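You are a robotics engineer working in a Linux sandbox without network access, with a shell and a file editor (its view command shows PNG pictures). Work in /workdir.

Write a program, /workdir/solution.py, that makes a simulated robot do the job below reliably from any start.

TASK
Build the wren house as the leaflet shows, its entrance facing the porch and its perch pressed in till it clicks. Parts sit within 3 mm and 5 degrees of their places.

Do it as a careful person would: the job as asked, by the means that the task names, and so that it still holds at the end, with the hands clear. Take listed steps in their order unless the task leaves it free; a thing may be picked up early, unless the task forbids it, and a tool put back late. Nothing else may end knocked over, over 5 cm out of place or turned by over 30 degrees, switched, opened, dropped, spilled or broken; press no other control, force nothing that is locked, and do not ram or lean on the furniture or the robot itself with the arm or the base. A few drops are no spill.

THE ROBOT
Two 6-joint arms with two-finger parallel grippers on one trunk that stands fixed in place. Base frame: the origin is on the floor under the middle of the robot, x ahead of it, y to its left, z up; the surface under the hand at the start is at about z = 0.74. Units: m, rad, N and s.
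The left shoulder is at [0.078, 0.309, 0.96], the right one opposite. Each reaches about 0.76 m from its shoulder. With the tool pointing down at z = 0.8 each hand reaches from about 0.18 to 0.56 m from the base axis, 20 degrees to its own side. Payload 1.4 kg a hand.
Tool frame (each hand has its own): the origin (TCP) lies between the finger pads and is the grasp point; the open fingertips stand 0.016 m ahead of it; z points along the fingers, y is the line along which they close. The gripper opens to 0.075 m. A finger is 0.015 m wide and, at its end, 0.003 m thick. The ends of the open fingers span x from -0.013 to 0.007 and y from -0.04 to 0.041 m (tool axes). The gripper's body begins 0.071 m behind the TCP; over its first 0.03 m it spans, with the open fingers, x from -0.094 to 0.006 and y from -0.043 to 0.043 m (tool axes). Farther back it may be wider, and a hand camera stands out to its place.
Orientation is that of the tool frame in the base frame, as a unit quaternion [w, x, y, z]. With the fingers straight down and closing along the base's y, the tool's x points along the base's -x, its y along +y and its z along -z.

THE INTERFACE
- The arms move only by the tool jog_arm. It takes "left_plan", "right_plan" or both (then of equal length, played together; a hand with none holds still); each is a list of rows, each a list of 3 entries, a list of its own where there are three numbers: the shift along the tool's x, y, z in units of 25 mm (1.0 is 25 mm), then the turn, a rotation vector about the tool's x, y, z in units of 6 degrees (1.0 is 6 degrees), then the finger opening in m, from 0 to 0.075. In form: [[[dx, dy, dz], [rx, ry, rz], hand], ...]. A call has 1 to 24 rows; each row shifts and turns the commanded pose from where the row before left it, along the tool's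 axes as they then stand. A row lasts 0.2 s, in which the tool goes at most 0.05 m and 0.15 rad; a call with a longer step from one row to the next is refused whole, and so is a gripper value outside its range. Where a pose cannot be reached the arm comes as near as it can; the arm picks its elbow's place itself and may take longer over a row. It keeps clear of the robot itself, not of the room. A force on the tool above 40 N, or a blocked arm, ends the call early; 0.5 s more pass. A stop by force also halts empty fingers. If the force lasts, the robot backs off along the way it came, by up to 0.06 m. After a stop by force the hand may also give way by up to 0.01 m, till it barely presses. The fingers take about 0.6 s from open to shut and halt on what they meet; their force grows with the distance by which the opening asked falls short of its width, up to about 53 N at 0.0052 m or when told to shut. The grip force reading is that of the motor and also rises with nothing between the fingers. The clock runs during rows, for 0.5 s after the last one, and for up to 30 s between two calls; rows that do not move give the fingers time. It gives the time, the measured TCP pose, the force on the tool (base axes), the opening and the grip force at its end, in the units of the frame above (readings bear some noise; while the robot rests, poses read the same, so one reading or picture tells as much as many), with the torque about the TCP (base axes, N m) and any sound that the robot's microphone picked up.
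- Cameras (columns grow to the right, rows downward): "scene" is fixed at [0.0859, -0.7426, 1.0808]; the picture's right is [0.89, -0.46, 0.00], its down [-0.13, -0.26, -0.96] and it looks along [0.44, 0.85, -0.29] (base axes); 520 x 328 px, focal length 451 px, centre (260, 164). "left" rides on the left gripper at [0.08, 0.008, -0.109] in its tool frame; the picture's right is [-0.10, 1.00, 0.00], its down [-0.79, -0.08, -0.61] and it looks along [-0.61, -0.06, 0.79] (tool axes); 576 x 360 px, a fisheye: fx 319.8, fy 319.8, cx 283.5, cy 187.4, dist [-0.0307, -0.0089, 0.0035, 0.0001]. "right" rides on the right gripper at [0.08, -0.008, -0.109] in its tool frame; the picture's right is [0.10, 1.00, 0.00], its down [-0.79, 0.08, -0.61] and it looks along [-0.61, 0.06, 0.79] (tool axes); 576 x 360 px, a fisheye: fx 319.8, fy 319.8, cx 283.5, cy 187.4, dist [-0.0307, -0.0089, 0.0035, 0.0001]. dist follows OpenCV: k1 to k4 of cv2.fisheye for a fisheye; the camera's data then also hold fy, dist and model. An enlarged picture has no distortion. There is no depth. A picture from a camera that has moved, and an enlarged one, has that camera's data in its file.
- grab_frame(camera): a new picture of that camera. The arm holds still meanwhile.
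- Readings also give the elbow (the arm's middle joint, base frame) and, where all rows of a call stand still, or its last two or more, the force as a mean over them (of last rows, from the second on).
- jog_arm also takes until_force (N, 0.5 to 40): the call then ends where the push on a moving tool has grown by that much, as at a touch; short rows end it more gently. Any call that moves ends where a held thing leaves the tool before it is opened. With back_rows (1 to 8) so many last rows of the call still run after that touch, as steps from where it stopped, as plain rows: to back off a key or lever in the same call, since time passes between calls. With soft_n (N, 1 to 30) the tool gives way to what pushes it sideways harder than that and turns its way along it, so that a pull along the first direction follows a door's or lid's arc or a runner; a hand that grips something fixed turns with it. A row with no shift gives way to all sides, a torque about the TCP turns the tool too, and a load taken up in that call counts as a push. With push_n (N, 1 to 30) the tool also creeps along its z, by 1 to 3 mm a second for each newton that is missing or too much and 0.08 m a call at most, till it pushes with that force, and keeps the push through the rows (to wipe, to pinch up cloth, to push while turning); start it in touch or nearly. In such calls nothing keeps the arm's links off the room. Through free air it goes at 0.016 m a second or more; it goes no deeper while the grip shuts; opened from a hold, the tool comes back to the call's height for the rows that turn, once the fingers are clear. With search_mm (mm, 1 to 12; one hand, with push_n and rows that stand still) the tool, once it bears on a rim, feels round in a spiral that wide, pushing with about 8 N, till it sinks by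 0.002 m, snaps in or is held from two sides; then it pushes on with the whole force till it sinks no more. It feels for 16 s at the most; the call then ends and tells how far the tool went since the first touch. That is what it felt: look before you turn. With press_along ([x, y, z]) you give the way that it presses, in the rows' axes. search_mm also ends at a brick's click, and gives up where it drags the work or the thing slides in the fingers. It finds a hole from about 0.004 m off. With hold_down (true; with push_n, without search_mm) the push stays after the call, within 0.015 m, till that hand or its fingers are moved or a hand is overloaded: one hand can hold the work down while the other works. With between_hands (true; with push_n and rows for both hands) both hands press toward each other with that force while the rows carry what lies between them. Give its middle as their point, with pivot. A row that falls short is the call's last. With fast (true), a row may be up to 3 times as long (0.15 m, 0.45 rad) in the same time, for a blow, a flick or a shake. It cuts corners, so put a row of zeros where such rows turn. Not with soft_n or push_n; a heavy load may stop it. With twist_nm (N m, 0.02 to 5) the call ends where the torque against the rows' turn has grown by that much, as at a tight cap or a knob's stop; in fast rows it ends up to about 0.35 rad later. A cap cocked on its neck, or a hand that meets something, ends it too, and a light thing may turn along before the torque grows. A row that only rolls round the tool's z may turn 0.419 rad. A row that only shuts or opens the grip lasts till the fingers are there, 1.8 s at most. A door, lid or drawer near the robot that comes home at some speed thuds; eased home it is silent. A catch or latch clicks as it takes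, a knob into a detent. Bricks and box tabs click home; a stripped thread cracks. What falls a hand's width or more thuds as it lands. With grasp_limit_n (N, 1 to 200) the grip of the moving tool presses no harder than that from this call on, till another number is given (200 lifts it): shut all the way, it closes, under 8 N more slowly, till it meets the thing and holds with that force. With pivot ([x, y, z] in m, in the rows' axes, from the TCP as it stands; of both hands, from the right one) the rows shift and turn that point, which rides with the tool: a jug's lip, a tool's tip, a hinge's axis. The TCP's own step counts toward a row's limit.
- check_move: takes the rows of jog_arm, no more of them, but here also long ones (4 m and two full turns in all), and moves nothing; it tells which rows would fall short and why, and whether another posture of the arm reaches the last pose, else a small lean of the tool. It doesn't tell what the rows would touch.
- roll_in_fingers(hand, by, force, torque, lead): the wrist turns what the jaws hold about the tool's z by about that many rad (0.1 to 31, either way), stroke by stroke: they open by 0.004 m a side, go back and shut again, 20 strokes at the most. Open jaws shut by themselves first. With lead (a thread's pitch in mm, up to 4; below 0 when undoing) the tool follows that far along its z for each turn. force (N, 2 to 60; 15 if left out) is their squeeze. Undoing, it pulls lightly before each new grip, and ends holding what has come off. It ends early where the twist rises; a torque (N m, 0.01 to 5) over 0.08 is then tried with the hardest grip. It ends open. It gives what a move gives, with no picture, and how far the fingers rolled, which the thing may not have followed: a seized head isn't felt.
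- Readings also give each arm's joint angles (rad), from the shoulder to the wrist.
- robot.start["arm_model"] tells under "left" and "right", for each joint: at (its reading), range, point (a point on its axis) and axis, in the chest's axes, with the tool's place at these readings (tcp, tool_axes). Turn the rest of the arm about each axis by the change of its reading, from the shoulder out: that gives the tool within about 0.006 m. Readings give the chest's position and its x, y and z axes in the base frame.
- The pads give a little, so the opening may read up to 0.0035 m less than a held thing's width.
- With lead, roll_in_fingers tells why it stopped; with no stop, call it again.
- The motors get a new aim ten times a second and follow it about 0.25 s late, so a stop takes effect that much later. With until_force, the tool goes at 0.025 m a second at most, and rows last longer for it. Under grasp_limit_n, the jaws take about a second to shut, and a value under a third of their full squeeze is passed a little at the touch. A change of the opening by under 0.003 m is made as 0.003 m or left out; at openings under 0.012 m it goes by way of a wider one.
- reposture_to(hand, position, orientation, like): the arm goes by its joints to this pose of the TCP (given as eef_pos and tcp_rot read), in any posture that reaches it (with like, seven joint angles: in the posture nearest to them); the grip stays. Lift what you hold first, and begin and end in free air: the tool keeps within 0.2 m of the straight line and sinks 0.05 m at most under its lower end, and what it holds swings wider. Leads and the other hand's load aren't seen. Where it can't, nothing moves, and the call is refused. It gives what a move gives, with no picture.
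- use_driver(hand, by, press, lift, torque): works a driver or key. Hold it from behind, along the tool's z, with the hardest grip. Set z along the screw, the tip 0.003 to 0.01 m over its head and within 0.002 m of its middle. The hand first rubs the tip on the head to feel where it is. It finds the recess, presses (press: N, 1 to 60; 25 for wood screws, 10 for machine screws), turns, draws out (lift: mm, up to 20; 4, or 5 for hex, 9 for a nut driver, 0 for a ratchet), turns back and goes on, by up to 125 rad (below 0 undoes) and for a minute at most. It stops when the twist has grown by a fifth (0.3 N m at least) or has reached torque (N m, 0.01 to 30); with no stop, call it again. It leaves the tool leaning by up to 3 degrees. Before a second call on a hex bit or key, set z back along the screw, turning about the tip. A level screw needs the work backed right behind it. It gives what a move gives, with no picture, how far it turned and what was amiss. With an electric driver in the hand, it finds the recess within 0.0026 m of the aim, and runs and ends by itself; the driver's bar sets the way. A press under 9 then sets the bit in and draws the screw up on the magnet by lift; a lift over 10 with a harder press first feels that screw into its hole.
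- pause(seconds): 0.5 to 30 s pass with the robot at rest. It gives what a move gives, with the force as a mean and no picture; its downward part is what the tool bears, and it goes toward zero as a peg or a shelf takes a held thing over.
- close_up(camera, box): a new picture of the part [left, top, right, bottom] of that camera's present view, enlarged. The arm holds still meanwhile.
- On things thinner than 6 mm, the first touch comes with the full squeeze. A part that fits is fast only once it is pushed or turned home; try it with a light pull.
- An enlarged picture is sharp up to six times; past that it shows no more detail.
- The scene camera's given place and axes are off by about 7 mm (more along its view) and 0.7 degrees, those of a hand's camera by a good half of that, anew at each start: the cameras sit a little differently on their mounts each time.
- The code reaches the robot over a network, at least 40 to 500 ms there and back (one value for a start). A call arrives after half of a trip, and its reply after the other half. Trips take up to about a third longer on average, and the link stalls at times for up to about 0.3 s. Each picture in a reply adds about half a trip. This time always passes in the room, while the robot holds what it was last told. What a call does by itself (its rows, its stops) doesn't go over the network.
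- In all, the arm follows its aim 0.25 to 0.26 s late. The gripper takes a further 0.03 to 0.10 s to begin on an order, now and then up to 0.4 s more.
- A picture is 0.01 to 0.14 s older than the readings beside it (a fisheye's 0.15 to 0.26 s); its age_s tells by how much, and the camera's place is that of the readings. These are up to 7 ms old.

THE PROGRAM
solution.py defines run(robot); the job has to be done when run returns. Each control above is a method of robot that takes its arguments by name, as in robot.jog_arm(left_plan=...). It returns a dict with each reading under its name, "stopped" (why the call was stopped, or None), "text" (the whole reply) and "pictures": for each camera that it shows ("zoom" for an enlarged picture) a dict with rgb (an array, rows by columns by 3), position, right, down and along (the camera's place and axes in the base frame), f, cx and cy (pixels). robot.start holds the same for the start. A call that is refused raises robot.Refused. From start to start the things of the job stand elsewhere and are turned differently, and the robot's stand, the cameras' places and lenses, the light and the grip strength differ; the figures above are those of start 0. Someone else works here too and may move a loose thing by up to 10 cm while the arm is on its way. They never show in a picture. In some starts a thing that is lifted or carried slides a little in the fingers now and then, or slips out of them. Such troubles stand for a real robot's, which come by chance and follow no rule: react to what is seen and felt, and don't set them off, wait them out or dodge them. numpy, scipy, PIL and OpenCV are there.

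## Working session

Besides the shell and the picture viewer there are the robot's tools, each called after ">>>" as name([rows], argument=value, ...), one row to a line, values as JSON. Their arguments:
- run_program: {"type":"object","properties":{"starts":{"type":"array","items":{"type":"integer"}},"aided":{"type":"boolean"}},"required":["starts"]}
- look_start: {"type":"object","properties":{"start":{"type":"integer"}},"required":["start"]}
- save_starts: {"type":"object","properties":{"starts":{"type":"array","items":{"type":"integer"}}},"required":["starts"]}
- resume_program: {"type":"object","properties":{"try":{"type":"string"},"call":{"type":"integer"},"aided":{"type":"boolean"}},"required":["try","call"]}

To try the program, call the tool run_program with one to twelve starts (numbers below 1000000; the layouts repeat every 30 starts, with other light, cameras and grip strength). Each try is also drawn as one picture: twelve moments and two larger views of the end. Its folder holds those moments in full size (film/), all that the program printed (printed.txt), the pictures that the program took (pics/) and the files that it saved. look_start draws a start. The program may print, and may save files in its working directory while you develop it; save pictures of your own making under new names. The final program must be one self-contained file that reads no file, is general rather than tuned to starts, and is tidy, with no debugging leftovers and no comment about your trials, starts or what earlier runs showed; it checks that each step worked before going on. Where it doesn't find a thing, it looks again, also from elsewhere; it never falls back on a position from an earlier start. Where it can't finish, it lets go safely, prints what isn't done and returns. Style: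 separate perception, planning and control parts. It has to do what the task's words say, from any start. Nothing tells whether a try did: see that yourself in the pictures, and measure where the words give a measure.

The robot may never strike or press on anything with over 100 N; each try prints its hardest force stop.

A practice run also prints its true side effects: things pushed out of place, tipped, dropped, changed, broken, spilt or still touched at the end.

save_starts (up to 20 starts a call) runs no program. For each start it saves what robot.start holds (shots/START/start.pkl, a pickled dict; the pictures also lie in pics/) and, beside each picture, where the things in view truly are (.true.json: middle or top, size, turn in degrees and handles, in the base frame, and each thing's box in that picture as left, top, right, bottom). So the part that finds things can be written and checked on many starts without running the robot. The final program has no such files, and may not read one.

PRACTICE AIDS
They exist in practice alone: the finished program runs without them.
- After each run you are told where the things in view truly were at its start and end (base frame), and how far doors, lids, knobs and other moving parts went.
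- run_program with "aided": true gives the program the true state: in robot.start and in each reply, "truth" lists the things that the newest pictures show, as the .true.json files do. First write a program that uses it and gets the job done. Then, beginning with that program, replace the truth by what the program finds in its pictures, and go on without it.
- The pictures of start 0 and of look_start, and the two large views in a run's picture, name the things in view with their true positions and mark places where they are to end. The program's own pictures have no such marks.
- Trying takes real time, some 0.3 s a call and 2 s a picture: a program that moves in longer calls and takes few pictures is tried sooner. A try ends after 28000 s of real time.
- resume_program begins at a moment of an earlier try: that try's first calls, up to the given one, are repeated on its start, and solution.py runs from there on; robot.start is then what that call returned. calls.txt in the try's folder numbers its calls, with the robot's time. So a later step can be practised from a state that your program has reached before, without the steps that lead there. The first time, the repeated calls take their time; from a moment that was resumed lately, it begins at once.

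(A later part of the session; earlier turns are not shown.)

```bash
cd /workdir; cat src/f_plan.py
```

```text
from d_scene import *

# ======================================================================================================================
# Planning: sites, grips and routes
# ======================================================================================================================

HOVER = 16.0
DETOUR = 4.0
LIFT = shift(z=22)
PARKING = {"left": shift(245, 410, 1005) @ DOWN, "right": shift(245, -410, 1005) @ DOWN}
NEAR_SITES = np.array([SAME, shift(7, 7) @ turn("z", 3), shift(-7, 7) @ turn("z", -3), shift(y=-9)])
HAND_MARKS = np.array([(0, 0, 16), (80, 0, -110), (-90, 45, -80), (-90, -45, -80)]) * MM


class Setback(Exception):
    """A step cannot be planned, or did not work out."""


class Grip:
    """A hand, its tool's pose in the frame of the thing that it takes, the width held and the opening before."""

    def __init__(self, hand, shape, turned, index):
        grips = GRIPS[shape]
        self.hand, self.tool = hand, LIKE_TURNS[shape][turned] @ grips.tools[index]
        self.width, self.opening = grips.widths[index], grips.openings[index]


class Fitting:
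    """A held part and its seat, given in the floor's frame. Lengths along its way count in mm from the first touch."""

    def __init__(self, scene, part, seat):
        self.scene, self.part, self.seat = scene, part, seat
        way, self.guided, leads = WAYS[part.shape]
        self.way, self.leads = np.array(way), np.array(leads) * MM

    def tool(self, out, aside=SAME):
        """The tool's pose with the part so far out, and so displaced in the floor's frame."""
        return (self.scene.where(self.scene.house) @ aside @ self.seat @ drawn_out(self.part.shape, self.guided + out)
                @ inv(self.part.local))

    def offsets(self, aside=SAME):
        """How far the leading points are from where they are to end."""
        return apply(inv(self.scene.where(self.scene.house) @ aside @ self.seat) @ self.scene.where(self.part), self.leads) - self.leads

    def miss(self, aside=SAME):
        return np.linalg.norm(np.cross(self.offsets(aside), self.way), axis=1).max()

    def depth(self):
        return self.guided + (self.offsets() @ self.way).min() / MM

    def dithers(self):
        """Displacements across the way for one try after another."""
        u, v = (np.roll(self.way, k) @ self.seat[:3, :3].T for k in (1, 2))
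        return [SAME, SAME] + [shift(*w) for w in (u + v, -u - v, u - v, v - u, 2.2 * u, -2.2 * u, 2.2 * v, -2.2 * v)]


def travel(A, B):
    """How far the hand's farthest point moves between tool poses."""
    return np.linalg.norm(apply(A, HAND_MARKS) - apply(B, HAND_MARKS), axis=-1).max(-1)


def cheapest(costs):
    """The indices of the finite costs, the cheapest first."""
    order = np.argsort(costs, axis=None)[:np.isfinite(costs).sum()]
    return zip(*np.unravel_index(order, costs.shape))


def shortest_way(nodes, weights, free):
    """The shortest chain from nodes[0] to nodes[1] whose links are all free, or None. Links are tested as needed."""
    lengths, passed = np.linalg.norm((nodes[:, None] - nodes) * weights, axis=2) + 0.04, set()
    for _ in range(500):
        before, chain = dijkstra(lengths, indices=1, return_predecessors=True)[1], [0]
        if before[0] < 0:
            break
        while chain[-1] != 1:
            chain.append(before[chain[-1]])
        for link in zip(chain, chain[1:]):
            if link not in passed and not free(*nodes[list(link)]):
                lengths[link] = lengths[link[::-1]] = np.inf
                break
            passed.add(link)
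        else:
            return nodes[chain]
    return None


def flat_poses(rows, height):
    """Level poses at a height in mm, from rows of x, y and heading."""
    rows = np.atleast_2d(rows)
    T = np.tile(shift(z=height), (len(rows), 1, 1))
    T[:, :3, :3], T[:, :2, 3] = spin(2, rows[:, 2]), rows[:, :2]
    return T


def place_poses(shape, places):
    """In the floor's frame, each way for a part to sit in these places, and its pose when it hovers before them."""
    seats = np.array([place @ like for place in places for like in LIKE_TURNS[shape]])
    return seats, ASIDE.get(shape, SAME) @ seats @ drawn_out(shape, WAYS[shape][1] + HOVER)


def let_go(widths):
    """The opening that lets go of a thing of that width."""
    return np.minimum(widths + 14 * MM, 0.075)


class Planner:
    """Plans from what the scene holds. Costs grow near the joints' ends and are infinite for what cannot be done."""

    ROUTE_ROOM = 0.016

    def __init__(self, scene):
        self.scene, self.random = scene, np.random.default_rng(0)

    # ---- reach and room

    def strain(self, hand, *stages):
        margin = np.min([self.scene.margin(hand, tools) for tools in stages], axis=0)
        return np.where(margin > 3, 4 / np.maximum(margin, 3), np.inf)

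    def spheres(self, hand, tools, gaps):
        links, radii = self.scene.arms[hand].spheres(self.scene.posture(hand, tools)[0])
        return np.concatenate([links[:, 2:], hand_centres(tools, gaps)], axis=1), np.r_[radii[2:], HAND_RADII]

    def room(self, hand, tools, gaps, bodies, load=None, other=None):
        """The least distance of an arm and its load from the bodies, the furniture and the other arm's spheres."""
        bodies = bodies + FURNITURE
        centres, radii = self.spheres(hand, tools, gaps)
        least = clearance(centres, radii, bodies)
        if load is not None:
            carried = tools @ load.local
            skin = apply(carried, load.shape.skin)
            small = np.vstack([apply(T, shape.skin) for shape, T in bodies if shape not in (TRAY, LEAFLET)])
            least = np.min([least, clearance(skin, 0, bodies), clearance(apply(inv(carried), small), 0, [(load.shape, SAME)])], axis=0)
            centres, radii = np.concatenate([centres, skin], axis=1), np.r_[radii, np.zeros(skin.shape[1])]
        if other is not None:
            points, sizes = other
            near = ((centres.min(1) < points.max(0) + 0.12) & (centres.max(1) > points.min(0) - 0.12)).all(1)
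            for row in np.flatnonzero(near):
                least[row] = min(least[row], (cdist(centres[row], points) - radii[:, None] - sizes).min())
        return least

    def other_arm(self, hand, tool=None):
        """The spheres of the arm that is not this hand's, as it stands or with its tool at that pose."""
        other = OTHER[hand]
        centres, radii = self.spheres(other, (self.scene.tool(other) if tool is None else tool)[None], self.scene.gap[other])
        return centres[0], radii

    def rate(self, hand, tools, hovers, gaps, bodies, other=None):
        """The costs of working at these tool poses, coming from those, with the fingers so far open."""
        costs = self.strain(hand, tools, hovers)
        rows = np.isfinite(costs)
        gaps = np.broadcast_to(gaps, costs.shape)[rows]
        room = np.minimum(*(self.room(hand, T[rows], gaps, bodies, other=other) for T in (shift(z=1.5) @ tools, hovers)))
        costs[rows] += np.where(room > 0, 1 - np.minimum(room / 0.006, 1), np.inf)
        return costs

    # ---- ways for an arm

    def route(self, hand, goal):
        """Joint readings between which an arm can go straight, from where it is to a pose of its tool."""
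        scene, load = self.scene, self.scene.load(hand)
        if scene.margin(hand, goal) < 1:
            raise Setback("the pose is out of reach")
        bodies, other = scene.bodies(load), self.other_arm(hand)
        ends = np.array([scene.q[hand], scene.angles(hand, goal)])
        end_tools = scene.tool(hand, ends)
        end_room = self.room(hand, end_tools, scene.gap[hand], bodies, load, other)

        def clear(q):
            tools = scene.tool(hand, q)
            need = (end_room - 0.0015 + 0.12 * travel(tools[:, None], end_tools)).min(1)
            return self.room(hand, tools, scene.gap[hand], bodies, load, other) >= np.minimum(need, self.ROUTE_ROOM)

        def free(a, b):
            way = travel(*(scene.tool(hand, np.linspace(a, b, 9))[k] for k in (slice(8), slice(1, 9)))).sum()
            q = np.linspace(a, b, 3 + int(way / 0.01))
            return clear(q[::4]).all() and clear(q).all()

        if free(*ends):
            return ends
        line = scene.tool(hand, np.linspace(*ends, 5))
        for spread in (0.04, 0.08, 0.14):
            scatter = self.random.normal(size=(400, 6)) * spread * [1, 1, 1, 3, 3, 5] + [0, 0, spread, 0, 0, 0]
            tools = [shift(z=z) @ T for z in (30, 60, 100, 150) for T in line]
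            tools += [pose(rot(x[3:]) @ T[:3, :3], T[:3, 3] + x[:3]) for x, T in zip(scatter, self.random.choice(line, 400))]
            q = scene.angles(hand, np.array(tools)[scene.margin(hand, np.array(tools)) > 3])
            way = shortest_way(np.vstack([ends, q[clear(q)][:70]]), [0.4, 0.35, 0.3, 0.2, 0.2, 0.1], free)
            if way is not None:
                return way
        raise Setback("there is no free route")

    def way_out(self, hand, tool, gap, ways=None, load=None):
        """The end of the best short straight way from a tool pose in a tight spot into the open, and the room there."""
        bodies, lengths = self.scene.bodies(load), np.arange(0, 81, 4) * MM
        if ways is None:
            up, level = np.array([0, 0, 1.0]), np.cross(tool[:3, 1], (0, 0, 1))
            ways = [up, -tool[:3, 2], unit(up - tool[:3, 2]), unit(up + 2 * level), unit(up - 2 * level)]
        options = []
        for k, way in enumerate(ways):
            tools = np.array([pose(None, np.multiply(way, length)) @ tool for length in lengths])
            room = self.room(hand, tools, gap, bodies, load)
            good = (self.scene.margin(hand, tools) > 2) & ((room > min(room[0] - 0.001, 0)) | (load is not None))
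            if load is None:
                room = np.minimum(room, self.room(hand, tools, 0.0, bodies))
            count = 1 + np.logical_and.accumulate(good[1:]).sum()
            options += zip((room - 0.03 * lengths - 0.0007 * k)[:count], tools, room)
        return max(options, key=lambda option: option[0])[1:]

    def viewpoints(self, hand, point):
        """Tool poses at which a hand's camera has a point before it, from different sides, the handiest first."""
        scene, load = self.scene, self.scene.load(hand)
        aims = np.array([pose(None, -apply(scene.mounts[hand], distance * unit((aside, -0.28, 1))))
                         for distance in (0.28, 0.35, 0.43) for aside in (-0.35, 0, 0.35)])
        tools = np.concatenate([pose(None, point) @ turn("z", heading) @ DOWN @ turn("y", tilt) @ aims
                                for heading in range(0, 360, 20) for tilt in (-30, -15, 0, 15)])
        eyes = (tools @ scene.mounts[hand])[:, :3, 3] - point
        costs = self.strain(hand, tools) + travel(tools, scene.tool(hand)) + 3 * np.linalg.norm(eyes, axis=1)
        rows, (centres, radii) = np.isfinite(costs), self.other_arm(hand)
        room = self.room(hand, tools[rows], scene.gap[hand], scene.bodies(load), load, (centres, radii + 0.02))
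        costs[rows] += np.where(room > self.ROUTE_ROOM + 0.002, 0, np.inf)
        chosen, sides = [], unit(eyes)
        for k, in cheapest(costs):
            if (sides[chosen] @ sides[k] < np.cos(np.radians(14))).all():
                chosen.append(k)
        return tools[chosen]

    def witnesses(self, part):
        """Poses from which the free hand's camera tells how a held part stands to the house, the most telling first."""
        scene, hand, (way, _, leads) = self.scene, OTHER[part.on], WAYS[part.shape]
        leads, across = np.array(leads) * MM, np.eye(3) - np.outer(way, way)
        known = np.linalg.inv(doubt(2, 1.5)) + 0.3 * scene.promise(part.on, scene.tool(part.on), part)

        def scatter(tool):
            covariance = np.linalg.inv(known + scene.promise(hand, tool, part))
            slopes = [across @ carry_over(pose(None, lead))[:3] for lead in leads]
            return np.sqrt(max(np.trace(J @ covariance @ J.T) for J in slopes))

        tools = self.viewpoints(hand, apply(scene.where(part), leads.mean(0)))[:30]
        return tools[np.argsort([scatter(tool) * (1 + 0.01 * k) for k, tool in enumerate(tools)])]

    # ---- taking and placing

    def free_places(self, shape):
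        taken = [part.local[:3, 3] for part in self.scene.parts if part.on is self.scene.house and part.shape is shape]
        return [place for place in PLACES[shape] if not any(np.allclose(place[:3, 3], spot) for spot in taken)]

    def picking(self, hand, shape, T, bodies):
        """For each like turn and grip, the cost of taking a part that lies at T."""
        grips = GRIPS[shape]
        tools = T @ LIKE_TURNS[shape][:, None] @ grips.tools
        return self.rate(hand, tools, LIFT @ tools, grips.openings, bodies) + grips.costs

    def placing(self, hand, part, places, tools, widths):
        """For each seat in these places and each of these grips, the cost of putting a part in."""
        house, (seats, hovers) = self.scene.where(self.scene.house), place_poses(part.shape, places)
        return self.rate(hand, house @ seats[:, None] @ tools, house @ hovers[:, None] @ tools, let_go(widths),
                         self.scene.bodies(part))

    def place_costs(self, part, place):
        """For each hand and grip, the cost of putting a part into a place."""
        grips = GRIPS[part.shape]
        return np.array([self.placing(hand, part, [place], grips.tools, grips.widths).min(0) for hand in HANDS])

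    def seat(self, part, place):
        """The best seat in a place for a part as it is held, in the floor's frame, or None."""
        costs = self.placing(part.on, part, [place], inv(part.local)[None], self.scene.gap[part.on])
        return place_poses(part.shape, [place])[0][np.argmin(costs)] if np.isfinite(costs).any() else None

    def errand(self, shape):
        """The loose part of that shape to take next, its place, and a grip: one that can put it in, if there is
        one, else one that can lay it down for such a grip."""
        scene, grips, places = self.scene, GRIPS[shape], self.free_places(shape)
        loose = [part for part in scene.parts if part.shape is shape and part.on is not scene.house and not part.missing]
        takes = [np.array([self.picking(hand, shape, scene.where(part), scene.bodies(part)) for hand in HANDS]) for part in loose]
        puts = [self.place_costs(loose[0], place) for place in places]
        table = np.array([[min((take + put[:, None]).min(), take.min() + put.min() + DETOUR, 99) for put in puts] for take in takes])
        order = min(permutations(range(len(places)), len(loose)), key=lambda order: table[range(len(loose)), order].sum())
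        k = np.argmin(table[range(len(loose)), order])
        part, place, take, put = loose[k], places[order[k]], takes[k], puts[order[k]]
        for direct, costs in ((True, take + put[:, None]), (False, take)):
            for arm, turned, index in list(cheapest(costs))[:25]:
                grip = Grip(HANDS[arm], shape, turned, index)
                if (self.way_out(grip.hand, scene.where(part) @ grip.tool, grip.opening)[1] > 0.005
                        and (direct or self.stopover(part, put, grip.hand, grips.tools[index], grip.width) is not None)):
                    return part, place, grip
        raise Setback(f"no grip on the {shape.name} leads to its place")

    def open_spots(self, shape, rest, margin, bodies, step, degrees):
        """Poses in which a shape would lie, as rest does, on the bench or the tray with a margin all round."""
        scene = self.scene
        corners = np.vstack([apply(scene.where(thing), np.vstack(thing.shape.corners)) for thing in (scene.rack, scene.tray)])
        lo, hi = corners.min(0), corners.max(0)
        grid = np.mgrid[lo[0]:hi[0]:step, lo[1]:hi[1]:step, 0:6.28:np.radians(degrees)].reshape(3, -1).T
        spots = flat_poses(grid, 0) @ rest
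        spots[:, 2, 3] += [(BENCH if shape is FLOOR else scene.support(p)) * MM for p in spots[:, :3, 3]]
        edges = ConvexHull(corners[:, :2]).equations
        skin = apply(spots, shape.skin[::2])
        inside = (skin[..., :2] @ edges[:, :2].T + edges[:, 2]).max((1, 2)) < (0.03 if shape is FLOOR else -margin)
        spots, skin = spots[inside], skin[inside]
        if shape is not FLOOR:
            rim = clearance(skin, 0, [body for body in bodies if body[0] is BORDER], margin) >= margin / 2
            spots, skin, bodies = spots[rim], skin[rim], [body for body in bodies if body[0] not in (TRAY, BORDER)]
        return spots[clearance(skin, 0, bodies, margin) >= margin]

    def stopover(self, part, put, hand, tool, width):
        """Where a part that a hand holds so is best laid down to be taken anew, given its place_costs; or None."""
        shape, grips, bodies = part.shape, GRIPS[part.shape], self.scene.bodies(part)
        rest, likes = RESTS[shape][1 if shape in BOARDS else 0], LIKE_TURNS[shape]
        spots = self.open_spots(shape, rest, 0.025, bodies, 0.035, 30)

        def depths(tools, gaps):
            """For each like turn and each grip, how far the hand would reach below the surface."""
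            centres = hand_centres((rest @ likes[:, None] @ tools).reshape(-1, 4, 4), np.tile(gaps, len(likes)))
            return (HAND_RADII - centres[..., 2]).max(1).reshape(len(likes), -1)

        def strains(arm, tools, fit):
            tools, costs = spots[:, None] @ (likes[:, None] @ tools)[fit], np.full((len(spots),) + fit.shape, np.inf)
            costs[:, fit] = self.strain(arm, tools, LIFT @ tools)
            return costs

        put, depth, fit = dict(zip(HANDS, put)), depths(tool[None], [let_go(width)]), depths(grips.tools, grips.openings) < 0.001
        onward = np.min([(strains(arm, grips.tools, fit) + grips.costs + put[arm]).min((1, 2)) for arm in HANDS], axis=0)
        onward += 2 * np.linalg.norm(spots[:, :3, 3] - self.scene.where(part)[:3, 3], axis=1)
        costs = strains(hand, tool[None], depth < 0.005) + 200 * np.maximum(depth, 0) + onward[:, None, None]
        for k, turned, _ in list(cheapest(costs))[:30]:
            T = pose(None, (0, 0, max(depth[turned, 0], 0))) @ spots[k] @ likes[turned]
            if (np.isfinite(self.rate(hand, (T @ tool)[None], (LIFT @ T @ tool)[None], let_go(width), bodies)).all()
                    and any(np.isfinite(self.picking(arm, shape, spots[k], bodies) + put[arm]).any() for arm in HANDS)):
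                return T
        return None

    def backing_costs(self, hand, house, bodies, other=None):
        tools, hovers = (house @ shift(y=back) @ BACKINGS for back in (5, 25))
        return self.rate(OTHER[hand], tools, hovers, 0.0, bodies, other) + 1 + BACKINGS[:, 1, 2]

    def backing(self, hand, tool):
        """In the floor's frame, the best pose for the other hand to back the house while this one is at tool."""
        costs = self.backing_costs(hand, self.scene.where(self.scene.house), self.scene.bodies(), self.other_arm(OTHER[hand], tool))
        if not np.isfinite(costs).any():
            raise Setback("the other hand cannot back the house")
        return BACKINGS[np.argmin(costs)]

    # ---- the house's site

    def steps_left(self):
        """For each shape with loose parts, and each of its free places: the tool poses, in the floor's frame, that put
        a part in and hover before that; the openings after; for each hand and part the costs of getting those grips."""
        scene, steps = self.scene, {}
        for shape in PLACES:
            grips, later = GRIPS[shape], LEAFLET_ORDER[LEAFLET_ORDER.index(shape):]
            loose = [part for part in scene.parts if part.shape is shape and part.on is not scene.house]
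            gone = [part for part in scene.parts if part.shape not in later]
            takes = np.array([[np.zeros(len(grips.costs)) if part.missing else
                               self.picking(hand, shape, scene.where(part), scene.bodies(part, scene.house, *gone)).min(0)
                               for part in loose] for hand in HANDS])
            for place in self.free_places(shape):
                tools, hovers = ((T[:, None] @ grips.tools).reshape(-1, 4, 4) for T in place_poses(shape, [place]))
                index = np.arange(len(tools)) % len(grips.tools)
                built = [body for body in finished_house(*later[later.count(shape):]) if body[1] is not place]
                keep = clearance(hand_centres(tools, let_go(grips.widths[index])), HAND_RADII, built) > 0.001
                keep &= (hand_centres(tools, 0.0)[..., 2] - HAND_RADII).min(1) > -0.018
                getting = np.minimum(takes, DETOUR * (3 if shape in BOARDS else 1) + grips.costs)
                steps.setdefault(shape, []).append((tools[keep], hovers[keep], let_go(grips.widths[index[keep]]), getting[..., index[keep]]))
        return steps

    def site_costs(self, sites, steps, thorough):
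        """For each pose of the floor, the cost of these steps; unless thorough, with no regard to what is in the way."""
        scene, total = self.scene, np.zeros(len(sites))
        bodies = scene.bodies(scene.house, *scene.parts)
        for shape, places in steps.items():
            table = []
            for tools, hovers, gaps, getting in places:
                tools, hovers, row = sites[:, None] @ tools, sites[:, None] @ hovers, []
                for hand, gets in zip(HANDS, getting):
                    put = self.rate(hand, tools, hovers, gaps, bodies) if thorough else self.strain(hand, tools, hovers)
                    if shape is PERCH and thorough:
                        put += self.backing_costs(hand, sites[:, None], bodies).min(1, keepdims=True)
                    row.append((put + gets[:, None]).min(2))
                table.append(np.min(row, axis=0))
            total += np.min([sum(costs[k] for costs, k in zip(table, order)) for order in permutations(range(len(table)))], axis=0)
        return total

    def sites(self):
        """Poses for the floor from which the house can be built, even if it ends a little off them, the best first.
        None stands for staying put."""
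        scene, steps = self.scene, self.steps_left()
        now, bodies = scene.where(scene.house), scene.bodies(scene.house)
        sites = self.open_spots(FLOOR, RESTS[FLOOR][0], 0.018, bodies, 0.025, 15)
        sites = np.concatenate([now[None], sites[clearance(apply(sites, (0, 0, 0.1))[:, :1], 0.12, FURNITURE[:1]) > 0]])
        moves = np.array([0] + [0.6 + apart(now, site)[0] / 400 + apart(now, site)[1] / 300 for site in sites[1:]])
        bounds, costs = self.site_costs(sites, steps, False) + moves, np.full(len(sites), np.inf)
        order = [k for k, in cheapest(bounds)]
        for first in range(0, len(order), 20):
            rows = order[first:first + 20]
            if bounds[rows[0]] > np.sort(costs)[min(2, len(costs) - 1)]:
                break
            near = self.site_costs((sites[rows] @ NEAR_SITES[:, None]).reshape(-1, 4, 4), steps, True).reshape(-1, len(rows))
            costs[rows] = np.minimum(near, near[0] + 6).mean(0) + moves[rows]
        return [sites[k] if k else None for k, in cheapest(costs)]

    def can_build(self):
        """Whether the steps that are left can be done with the house where it is."""
        return np.isfinite(self.site_costs(self.scene.where(self.scene.house)[None], self.steps_left(), True)[0])

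    def slide(self, site):
        """A grip on the floor, and poses along which it slides the floor toward a site: all the way, if one can."""
        scene = self.scene
        now, bodies, grips = scene.where(scene.house), scene.bodies(scene.house), GRIPS[FLOOR]
        start, change = np.r_[now[:2, 3], np.arctan2(now[1, 0], now[0, 0])], rotvec(inv(now) @ site)[2]
        ends = np.array([start, np.r_[site[:2, 3], start[2] + change]])

        def room(rows):
            return clearance(apply(flat_poses(rows, BENCH + 18), FLOOR.skin), 0, bodies)

        def steps(a, b):
            return np.linspace(a, b, 2 + int(np.linalg.norm((b - a) * [1, 1, 0.12]) / 0.008))

        def free(a, b):
            rows = steps(a, b)
            return (room(rows) >= np.minimum(0.01, room(start) - 0.001 + 0.1 * np.linalg.norm((rows - start) * [1, 1, 0.1], axis=1))).all()

        rows = start + self.random.random((300, 1)) * (ends[1] - start) + self.random.normal(size=(300, 3)) * [0.03, 0.04, 0.3]
        way = shortest_way(np.vstack([ends, rows[room(rows) > 0.012][:60]]), [1, 1, 0.1], free)
        if way is None:
            raise Setback("there is no free way for the floor")
        path = flat_poses(np.vstack([steps(a, b)[1:] for a, b in zip(way, way[1:])]), BENCH + 18)
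        options = []
        for hand in HANDS:
            standing = [body for body in scene.bodies() if body[0] is not FLOOR]
            take = self.picking(hand, FLOOR, now, standing)[0]
            tools = path[:, None] @ grips.tools
            along = np.maximum.accumulate(self.rate(hand, tools, LIFT @ tools, grips.openings, bodies))
            for index in np.flatnonzero(np.isfinite(take + along[0])):
                count = np.isfinite(along[:, index]).sum()
                options.append((-count, take[index] + along[count - 1, index], hand, index))
        if not options:
            raise Setback("no hand can take the floor")
        count, _, hand, index = min(options)
        return Grip(hand, FLOOR, 0, index), path[:-count]
```

```bash
cd /workdir; cat src/d_scene.py
```

```text
from c_vision import *
from e_reach import *

# ======================================================================================================================
# Perception: where the things and the hands truly are
# ======================================================================================================================


SLIPS = [shift(z=11 + slid) @ turn("y", turned) @ shift(z=-11) for slid in (0, 8) for turned in (-24, -10, 10, 24)]


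class Thing:
    """A thing of the job. local is its pose in the frame of what it is on: None, another thing, or a hand's name.

    A missing thing is no longer at that pose, or has not been found yet.
    """

    def __init__(self, shape, on=None, local=None):
        self.shape, self.on, self.local, self.missing, self.rows = shape, on, local, local is None, None

    @property
    def held(self):
        return self.on in HANDS


class Scene:
    """One Kalman filter for the errors of both arms' readings and for the poses of the things.

    An arm's error has five parts: joint offsets, sag under the arm's weight, a small wander that is forgotten as
    the arm moves on, a shift of its base, and a twist of its tool.
    """

    OFFSET, SAG, WANDER, BASE, TOOL = slice(0, 6), slice(6, 12), slice(12, 18), slice(18, 21), slice(21, 27)
    USUAL_SAG = np.radians([0, 0.1, 0.15, 1.0, 1.0, 0])
    ARM_DOUBT = np.r_[np.radians([1.5, 1.5, 1.5, 2.5, 2.5, 2.5]), np.radians([0, 0.15, 0.2, 0.6, 0.6, 0]),
                      np.radians([0.06, 0.06, 0.08, 0.15, 0.15, 0.15]), np.array([2, 2, 4]) * MM,
                      np.array([1.5, 1.5, 1.5]) * MM, np.radians([0.4, 0.4, 0.4])]
    SIGHT_DOUBT = doubt(0.15, 0.08)
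    SURPRISE = 40.0

    def __init__(self, arms, mounts, lenses):
        self.arms, self.mounts, self.lenses = arms, dict(mounts), lenses
        self.house, self.rack, self.tray, self.leaflet = (Thing(shape) for shape in (FLOOR, RACK, TRAY, LEAFLET))
        self.parts = [Thing(shape, self.rack, slot) for shape, slot in RACK_SLOTS]
        self.parts += [Thing(shape) for shape in (PANEL, PANEL, BEAM, PERCH)]
        self.things = [self.house, self.rack, self.tray, self.leaflet] + self.parts
        self.things += [Thing(BLOCK, self.tray, BLOCK_SPOT), Thing(BORDER, self.tray, SAME)]
        size = len(self.ARM_DOUBT)
        self.arm_rows = {hand: np.arange(size) + k * size for k, hand in enumerate(HANDS)}
        for k, thing in enumerate(self.things):
            thing.rows = np.arange(6) + 2 * size + 6 * k
        self.covariance = np.diag(np.r_[self.ARM_DOUBT, self.ARM_DOUBT, np.ones(6 * len(self.things))] ** 2)
        self.errors = {hand: np.zeros(size) for hand in HANDS}
        for errors in self.errors.values():
            errors[self.SAG] = self.USUAL_SAG
        self.q, self.gap = {}, {}

    # ---- the arms

    def bias(self, hand, q):
        e = self.errors[hand]
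        return e[self.OFFSET] + e[self.WANDER] + e[self.SAG] * self.arms[hand].sag(q)

    def tool(self, hand, q=None):
        """The true pose of a tool when its joints read q."""
        q, e = self.q[hand] if q is None else q, self.errors[hand]
        return pose(None, e[self.BASE]) @ self.arms[hand].forward(q + self.bias(hand, q)) @ twist(e[self.TOOL])

    def posture(self, hand, tools):
        e = self.errors[hand]
        return self.arms[hand].inverse(pose(None, -e[self.BASE]) @ tools @ inv(twist(e[self.TOOL])))

    def angles(self, hand, tools):
        """The readings at which a tool truly has these poses."""
        true = self.posture(hand, tools)[0]
        return true - self.bias(hand, true - self.bias(hand, true))

    def margin(self, hand, tools):
        """About how many degrees these poses of a tool leave to the ends of its arm's joints."""
        arm, (true, bend) = self.arms[hand], self.posture(hand, tools)
        read = true - self.bias(hand, Kinematics.WORKING)
        return np.degrees(np.min([arm.margin(read), arm.margin(true) + 0.03, bend], axis=0))

    def arm_moved(self, hand, q):
        if hand in self.q:
            kept = np.exp(-np.linalg.norm(q - self.q[hand]) / 0.4)
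            rows = self.arm_rows[hand][self.WANDER]
            self.errors[hand][self.WANDER] *= kept
            self.covariance[rows] *= kept
            self.covariance[:, rows] *= kept
            self.covariance[rows, rows] += (1 - kept ** 2) * self.ARM_DOUBT[self.WANDER] ** 2
        self.q[hand] = q

    def _tool_slopes(self, hand):
        """How the twist of a tool changes with each of its arm's errors."""
        q, arm = self.q[hand], self.arms[hand]
        true = q + self.bias(hand, q)
        T = arm.forward(true)
        joints = np.array([twist_of(D) for D in inv(T) @ arm.forward(true + 1e-6 * np.eye(6))]).T / 1e-6
        return np.c_[joints, joints * arm.sag(q), joints, np.r_[T[:3, :3].T, np.zeros((3, 3))], np.eye(6)]

    def place_views(self, views):
        for view in views:
            view.tool = self.tool(view.hand, view.q)
            view.camera = view.tool @ self.mounts[view.hand]

    def find_fingers(self, view):
        """Measures how a camera sits on its hand from a picture of the open fingers; tells whether that worked."""
        group, given = [(view.fingers, SAME)], inv(self.mounts[view.hand])
        view.camera, view.tool = SAME, None
        fit = Fit([view], group, align_by_colour(view, group, given, 5.5), doubt(8, 0.4), reach=24, prior=given)
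        if fit.share > 0.75:
            self.mounts[view.hand] = inv(fit.pose)
        return fit.share > 0.75

    # ---- the things

    def where(self, thing):
        if thing.on is None or thing.local is None:
            return thing.local
        frame = self.tool(thing.on) if thing.held else self.where(thing.on)
        return None if frame is None else frame @ thing.local

    def load(self, hand):
        return next((thing for thing in self.things if thing.on == hand), None)

    def root(self, thing):
        return thing.on if isinstance(thing.on, Thing) else thing

    def group(self, thing):
        return [(thing.shape, SAME)] + [(other.shape, other.local) for other in self.things if other.on is thing]

    def bodies(self, *but):
        """(shape, pose) of all things whose place is known, but for these and what is on them."""
        found = [(thing.shape, self.where(thing)) for thing in self.things
                 if not any(other is thing or other is thing.on for other in but if other is not None)]
        return [(shape, T) for shape, T in found if T is not None]

    def put(self, thing, on, T, covariance):
        """Gives a thing a new pose T in the base frame and forgets how it was tied to other estimates."""
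        thing.on, thing.local, thing.missing = on, SAME, False
        thing.local = inv(self.where(thing)) @ T
        self.covariance[thing.rows] = 0
        self.covariance[:, thing.rows] = 0
        self.covariance[np.ix_(thing.rows, thing.rows)] = covariance

    def attach(self, part, place):
        part.on, part.local = self.house, place

    def lose(self, thing):
        if thing.local is not None:
            self.put(thing, None, self.where(thing), doubt(50, 30))
        thing.missing = True

    def grasp(self, thing, hand, grip):
        """The fingers have shut on a thing, with the tool near the pose grip in its frame, and squared it between them."""
        off = twist_of(inv(self.tool(hand)) @ self.where(thing) @ grip) * [1, 0, 1, 0, 1, 0]
        self.put(thing, hand, self.tool(hand) @ twist(off) @ inv(grip), np.zeros((6, 6)))
        self.loosen_load(hand, 0.7)

    def loosen_house(self, mm):
        """Allows for the house's having been pushed by about so many mm."""
        self.covariance[np.ix_(self.house.rows, self.house.rows)] += doubt((mm, mm, 0), (0, 0, mm / 2))

    def loosen_load(self, hand, across=0.2):
        """Allows for a load's having slid and turned between the pads, and a little across them."""
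        load = self.load(hand)
        C = carry_over(load.local)
        self.covariance[np.ix_(load.rows, load.rows)] += C @ doubt((1.2, across, 1.2), (across, 2, across)) @ C.T

    def _sight_slopes(self, hand, thing):
        """How a thing's twist, as a hand's camera sees it, changes with each number in the filter."""
        H = np.zeros((6, len(self.covariance)))
        H[:, thing.rows] = np.eye(6)
        T = self.where(thing)
        for arm, sign in ((hand, -1), (thing.on, 1)):
            if arm in HANDS:
                H[:, self.arm_rows[arm]] += sign * carry_over(inv(self.tool(arm)) @ T) @ self._tool_slopes(arm)
        return H

    def sight_doubt(self, hand, thing):
        H = self._sight_slopes(hand, thing)
        return H @ self.covariance @ H.T + self.SIGHT_DOUBT

    def _weigh(self, hand, thing, fit):
        """The twist from a thing's expected pose to its likeliest one after a fit, and how surprising that is."""
        stiffness = np.linalg.inv(self.sight_doubt(hand, thing))
        seen = twist_of(inv(self.where(thing)) @ fit.pose)
        x = np.linalg.solve(stiffness + fit.information, fit.information @ seen + fit.pull)
        return x, x @ stiffness @ x + (x - seen) @ fit.information @ (x - seen) - 2 * fit.pull @ (x - seen)

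    def _update(self, hand, thing, fit):
        H, stiffness = self._sight_slopes(hand, thing), np.linalg.inv(self.sight_doubt(hand, thing))
        gain = self.covariance @ H.T @ stiffness
        change = gain @ self._weigh(hand, thing, fit)[0]
        self.covariance -= gain @ (np.linalg.inv(stiffness) - np.linalg.inv(stiffness + fit.information)) @ gain.T
        self.covariance = (self.covariance + self.covariance.T) / 2
        for arm in HANDS:
            self.errors[arm] += change[self.arm_rows[arm]]
        for other in self.things:
            if other.local is not None and self.root(other) is other:
                other.local = other.local @ twist(change[other.rows])

    def _accept(self, hand, thing, fit):
        """Takes a fit into the filter: as the thing where it was, else as lying elsewhere, else as at any angle."""
        if not thing.missing and self._weigh(hand, thing, fit)[1] < self.SURPRISE:
            return self._update(hand, thing, fit)
        T = None if thing.held else self.resting_pose(thing, fit.pose)
        if T is not None:
            self.put(thing, None, T, level_doubt(T, (30, 30, 0.3), (0.15, 0.15, 15)))
        if T is None or self._weigh(hand, thing, fit)[1] > self.SURPRISE:
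            self.put(thing, thing.on, fit.pose, doubt(10, 6))
        self._update(hand, thing, fit)

    def support(self, point):
        """The height in mm of what lies under a point: the house's floor, the tray or the bench."""
        for thing in (self.house, self.tray):
            if thing.local is not None and not thing.held:
                local = apply(inv(thing.local), point)
                if ((local > thing.shape.lo) & (local < thing.shape.hi))[:2].all():
                    return BENCH + RESTS[thing.shape][0][2, 3] / MM
        return TRAY_TOP if self.tray.local is None else BENCH

    def resting_pose(self, thing, T):
        """The pose near T in which a thing would lie squarely on what is under it, if there is one."""
        for rest in RESTS[thing.shape]:
            up = T[:3, :3] @ rest[2, :3]
            if up[2] > np.cos(np.radians(10)):
                height = self.support(apply(T, thing.shape.middle)) if thing in self.parts else BENCH
                return pose(rot(np.cross(up, [0, 0, 1])) @ T[:3, :3], np.r_[T[:2, 3], rest[2, 3] + height * MM])
        return None

    def _fit(self, views, thing, guess, covariance):
        lever = thing.shape.radius * np.sqrt(np.trace(covariance[3:, 3:]))
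        pixels = np.sqrt(np.trace(covariance[:3, :3]) + lever ** 2) * views[0].f[0] / np.linalg.norm(
            apply(guess, thing.shape.middle) - views[0].camera[:3, 3])
        return Fit(views, self.group(thing), guess, covariance, self.blinds(views[0].hand, thing), np.clip(2 * pixels, 7, 24))

    def blinds(self, hand, thing):
        """The bodies that may hide a thing from a hand's camera, but for that hand itself."""
        other = OTHER[hand]
        tool, (_, joints, axes) = self.tool(other), self.arms[other].links(self.q[other] + self.bias(other, self.q[other]))
        return self.bodies(thing) + [(hand_shape(round(self.gap[other], 3)), tool), (WRIST, tool), (FOREARM, pose(axes[1], joints[2]))]

    def promise(self, hand, tool, part):
        """The information on a part's pose against the house that a hand's camera would give from a tool pose."""
        lens = self.lenses[hand]
        lens.tool, lens.camera, lens.fingers = tool, tool @ self.mounts[hand], hand_shape(round(self.gap[hand], 3))
        of_part, of_house = (np.linalg.inv(Outline(lens, self.group(thing), self.where(thing), self.blinds(hand, thing)).promise()
                                           + np.linalg.inv(doubt(20, 20))) for thing in (part, self.house))
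        C = carry_over(inv(self.where(self.house)) @ self.where(part))
        return np.linalg.inv(of_part + C @ of_house @ C.T + self.SIGHT_DOUBT)

    def _begin(self, views):
        self.arm_moved(views[0].hand, views[0].q)
        self.place_views(views)

    def sight(self, views, thing, twins=False):
        """Measures a thing near where it is expected, in views from one camera pose. Gives the fit, or None."""
        thing = self.root(thing)
        if thing.missing:
            return None
        self._begin(views)
        hand, expected = views[0].hand, self.where(thing)
        slack = doubt(1.5, 1) if thing.held else level_doubt(expected, (2, 2, 0.3), (0.2, 0.2, 1.5))
        covariance = self.sight_doubt(hand, thing) + slack
        guesses = [expected] + (twin_poses(thing.shape, expected) if twins else [])
        fit = best_fit(self._fit(views, thing, guess, covariance) for guess in guesses)
        if fit.share < 0.75:
            guesses = [align_by_colour(views[0], self.group(thing), expected, 12, self.blinds(hand, thing))]
            guesses += [self.tool(thing.on) @ slip @ thing.local for slip in SLIPS if thing.held and fit.share < 0.6]
            other = best_fit(self._fit(views, thing, guess, covariance + doubt(3, 3)) for guess in guesses)
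            fit = best_fit([fit, other]) if other.share > fit.share + 0.1 else fit
        vague = np.trace(covariance[:3, :3]) > (6 * MM) ** 2 and not thing.held
        oddness = 1 if vague else np.clip(self._weigh(hand, thing, fit)[1] / 15 - 1, 0, 1)
        if fit.share < 0.45 + oddness * (0.15 if fit.count > 150 else 0.3) or fit.count < 25 + 20 * oddness:
            return None
        self._accept(hand, thing, fit)
        return fit

    def _candidate(self, views, thing, rests):
        """The best good fit of a thing anywhere in views from one camera pose, lying in one of these ways, or None."""
        self.place_views(views)
        group = self.group(thing)
        anchor, S = group[-1] if thing is self.rack else group[0]
        alike = (anchor.main_colour, "orange") if anchor is PERCH else (anchor.main_colour,)
        known = [(shape, T) for shape, T in self.bodies(thing) if shape.main_colour in alike or shape is LEAFLET]
        step, guesses, solid = anchor.radius / 10, [], [body for body in known if body[0] is not BORDER]
        for rest in rests:
            rest = shift(z=BENCH if thing in (self.house, self.rack) else TRAY_TOP - 3) @ rest
            middle = apply(rest @ S, anchor.middle)
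            spots = coloured_spots(views[0], anchor.main_colour, middle[2], step, known)
            if anchor is PERCH:
                spots = spots[cdist(spots, [self.where(near)[:2, 3] for near in (thing, self.tray) if near.local is not None]).min(1) < 0.21]
            if len(spots) > 12:
                rest = pose(None, -middle * [1, 1, 0]) @ rest
                headings = np.arange(0, 180 if thing.shape in (FLOOR, PANEL, BEAM) else 360, 12)
                guesses += guess_poses(views[:1], group, rest, spots, headings, step, 6 if anchor is PERCH else 3, solid)
        fits = [self._fit(views, thing, T, level_doubt(T, (1.5 * step / MM, 1.5 * step / MM, 6), (2, 2, 8))) for T in guesses]
        fits = [fit for fit in fits if views[0].filling(anchor, fit.pose @ S, known) > 0.35]
        fit = best_fit(fits)
        if fit is None or fit.share < 0.4:
            return None
        fit = best_fit([fit] + [self._fit(views, thing, T, level_doubt(T, 6, (2, 2, 4))) for T in twin_poses(thing.shape, fit.pose)])
        contour = sum((~Outline(view, group, fit.pose, whole=True).crease).sum() for view in views)
        return fit if fit.share > 0.65 and fit.count > 0.45 * contour else None

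    def _perch_in_block(self, view):
        """The fit of the perch standing in its block, if the view shows no dark hole there; else None."""
        perch, top = self.parts[-1], self.tray.local @ BLOCK_SPOT @ RESTS[PERCH][1]
        self.place_views([view])
        P = apply(inv(view.camera) @ top, np.mgrid[0:1, -12:13:3, -12:13:3].reshape(3, -1).T * MM)
        if not view.inside(view.project(P)).all() or hidden(P, placed(self.bodies(perch) + view.own_hand(), inv(view.camera))).any():
            return None
        light = sample(view.rgb, view.project(P)[None])[0].max(1)
        fit = self._fit([view], perch, top, doubt(2, 1.5))
        return fit if light.min() > 0.4 * np.median(light) and fit.share > 0.5 else None

    def search(self, views, thing, rests):
        """Looks for a thing all over each of the views, lying in one of these ways. Gives the best fit, or None."""
        fit = best_fit(map(self._perch_in_block, views)) if thing.shape is PERCH and not self.tray.missing else None
        fit = fit or best_fit(self._candidate([view], thing, rests) for view in views)
        if fit is not None:
            self._begin([fit.outlines[0].view])
            self._accept(fit.outlines[0].view.hand, thing, fit)
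        return fit

    def search_wide(self, views, thing, middle, spread, headings, step):
        """Looks for the tray or the leaflet round a spot, in views from several poses, none of which may show all of it."""
        self.place_views(views)
        spots = middle + np.mgrid[-spread:spread:step, -spread:spread:step].reshape(2, -1).T
        guesses = guess_poses(views, [(thing.shape, SAME)], shift(z=BENCH) @ RESTS[thing.shape][0], spots,
                              range(*headings, 6), step, 3, self.bodies(thing))
        fits = [Fit(views, self.group(thing), G, level_doubt(G, (15, 15, 1), (0.3, 0.3, 5)), self.bodies(thing), reach=24)
                for T in guesses for G in [T] + twin_poses(thing.shape, T)]
        fit = max(fits, key=lambda f: f.count, default=None)
        if fit is None or fit.share < 0.3 or fit.count < 30:
            return None
        self.put(thing, None, fit.pose, level_doubt(fit.pose, (3, 3, 0.5), (0.2, 0.2, 1)))
        return fit

    def take_stock(self, views):
        """Finds all the things in views from several poses: first those that show how the arms err."""
        present, roof = dict(self.q), [part for part in self.parts if part.shape in (PANEL, BEAM)]
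        left, right = ([view for view in views if view.hand == hand] for hand in HANDS)

        def measure(thing, first):
            fit = self.search(first, thing, RESTS[thing.shape][:1]) if thing.missing else None
            for view in first + [view for view in views if view not in first]:
                if fit is None or view is not fit.outlines[0].view:
                    self.sight([view], thing)

        measure(self.house, right + left)
        measure(self.rack, left)
        for part in roof:
            measure(part, right)
        spots = [part.local[:2, 3] for part in roof if not part.missing]
        if spots and self.tray.missing:
            self.search_wide(right, self.tray, np.mean(spots, axis=0), 0.12, (0, 180), 0.012)
        if self.leaflet.missing:
            self.search_wide(views, self.leaflet, np.array([0.66, 0.05]), 0.26, (-120, -59), 0.02)
        if not self.tray.missing:
            measure(self.tray, right)
            self.search(right, self.parts[-1], RESTS[PERCH][:1])
        for hand, q in present.items():
            self.arm_moved(hand, q)


def best_fit(fits):
    return max((fit for fit in fits if fit is not None), key=lambda fit: fit.merit, default=None)


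def level_doubt(T, mm, degrees):
    """doubt, with the figures given along the base's axes, for a thing at T."""
    turned = np.kron(np.eye(2), T[:3, :3].T)
    return turned @ doubt(mm, degrees) @ turned.T


def twin_poses(shape, T):
    """The poses in which a shape looks much, but not quite, as at T."""
    middle = pose(None, shape.middle)
    turns = {FLOOR: (90, 180, 270), PANEL: (180,), PERCH: (180,), TRAY: (180,)}.get(shape, ())
    return [T @ middle @ turn("z", a) @ inv(middle) for a in turns]
```

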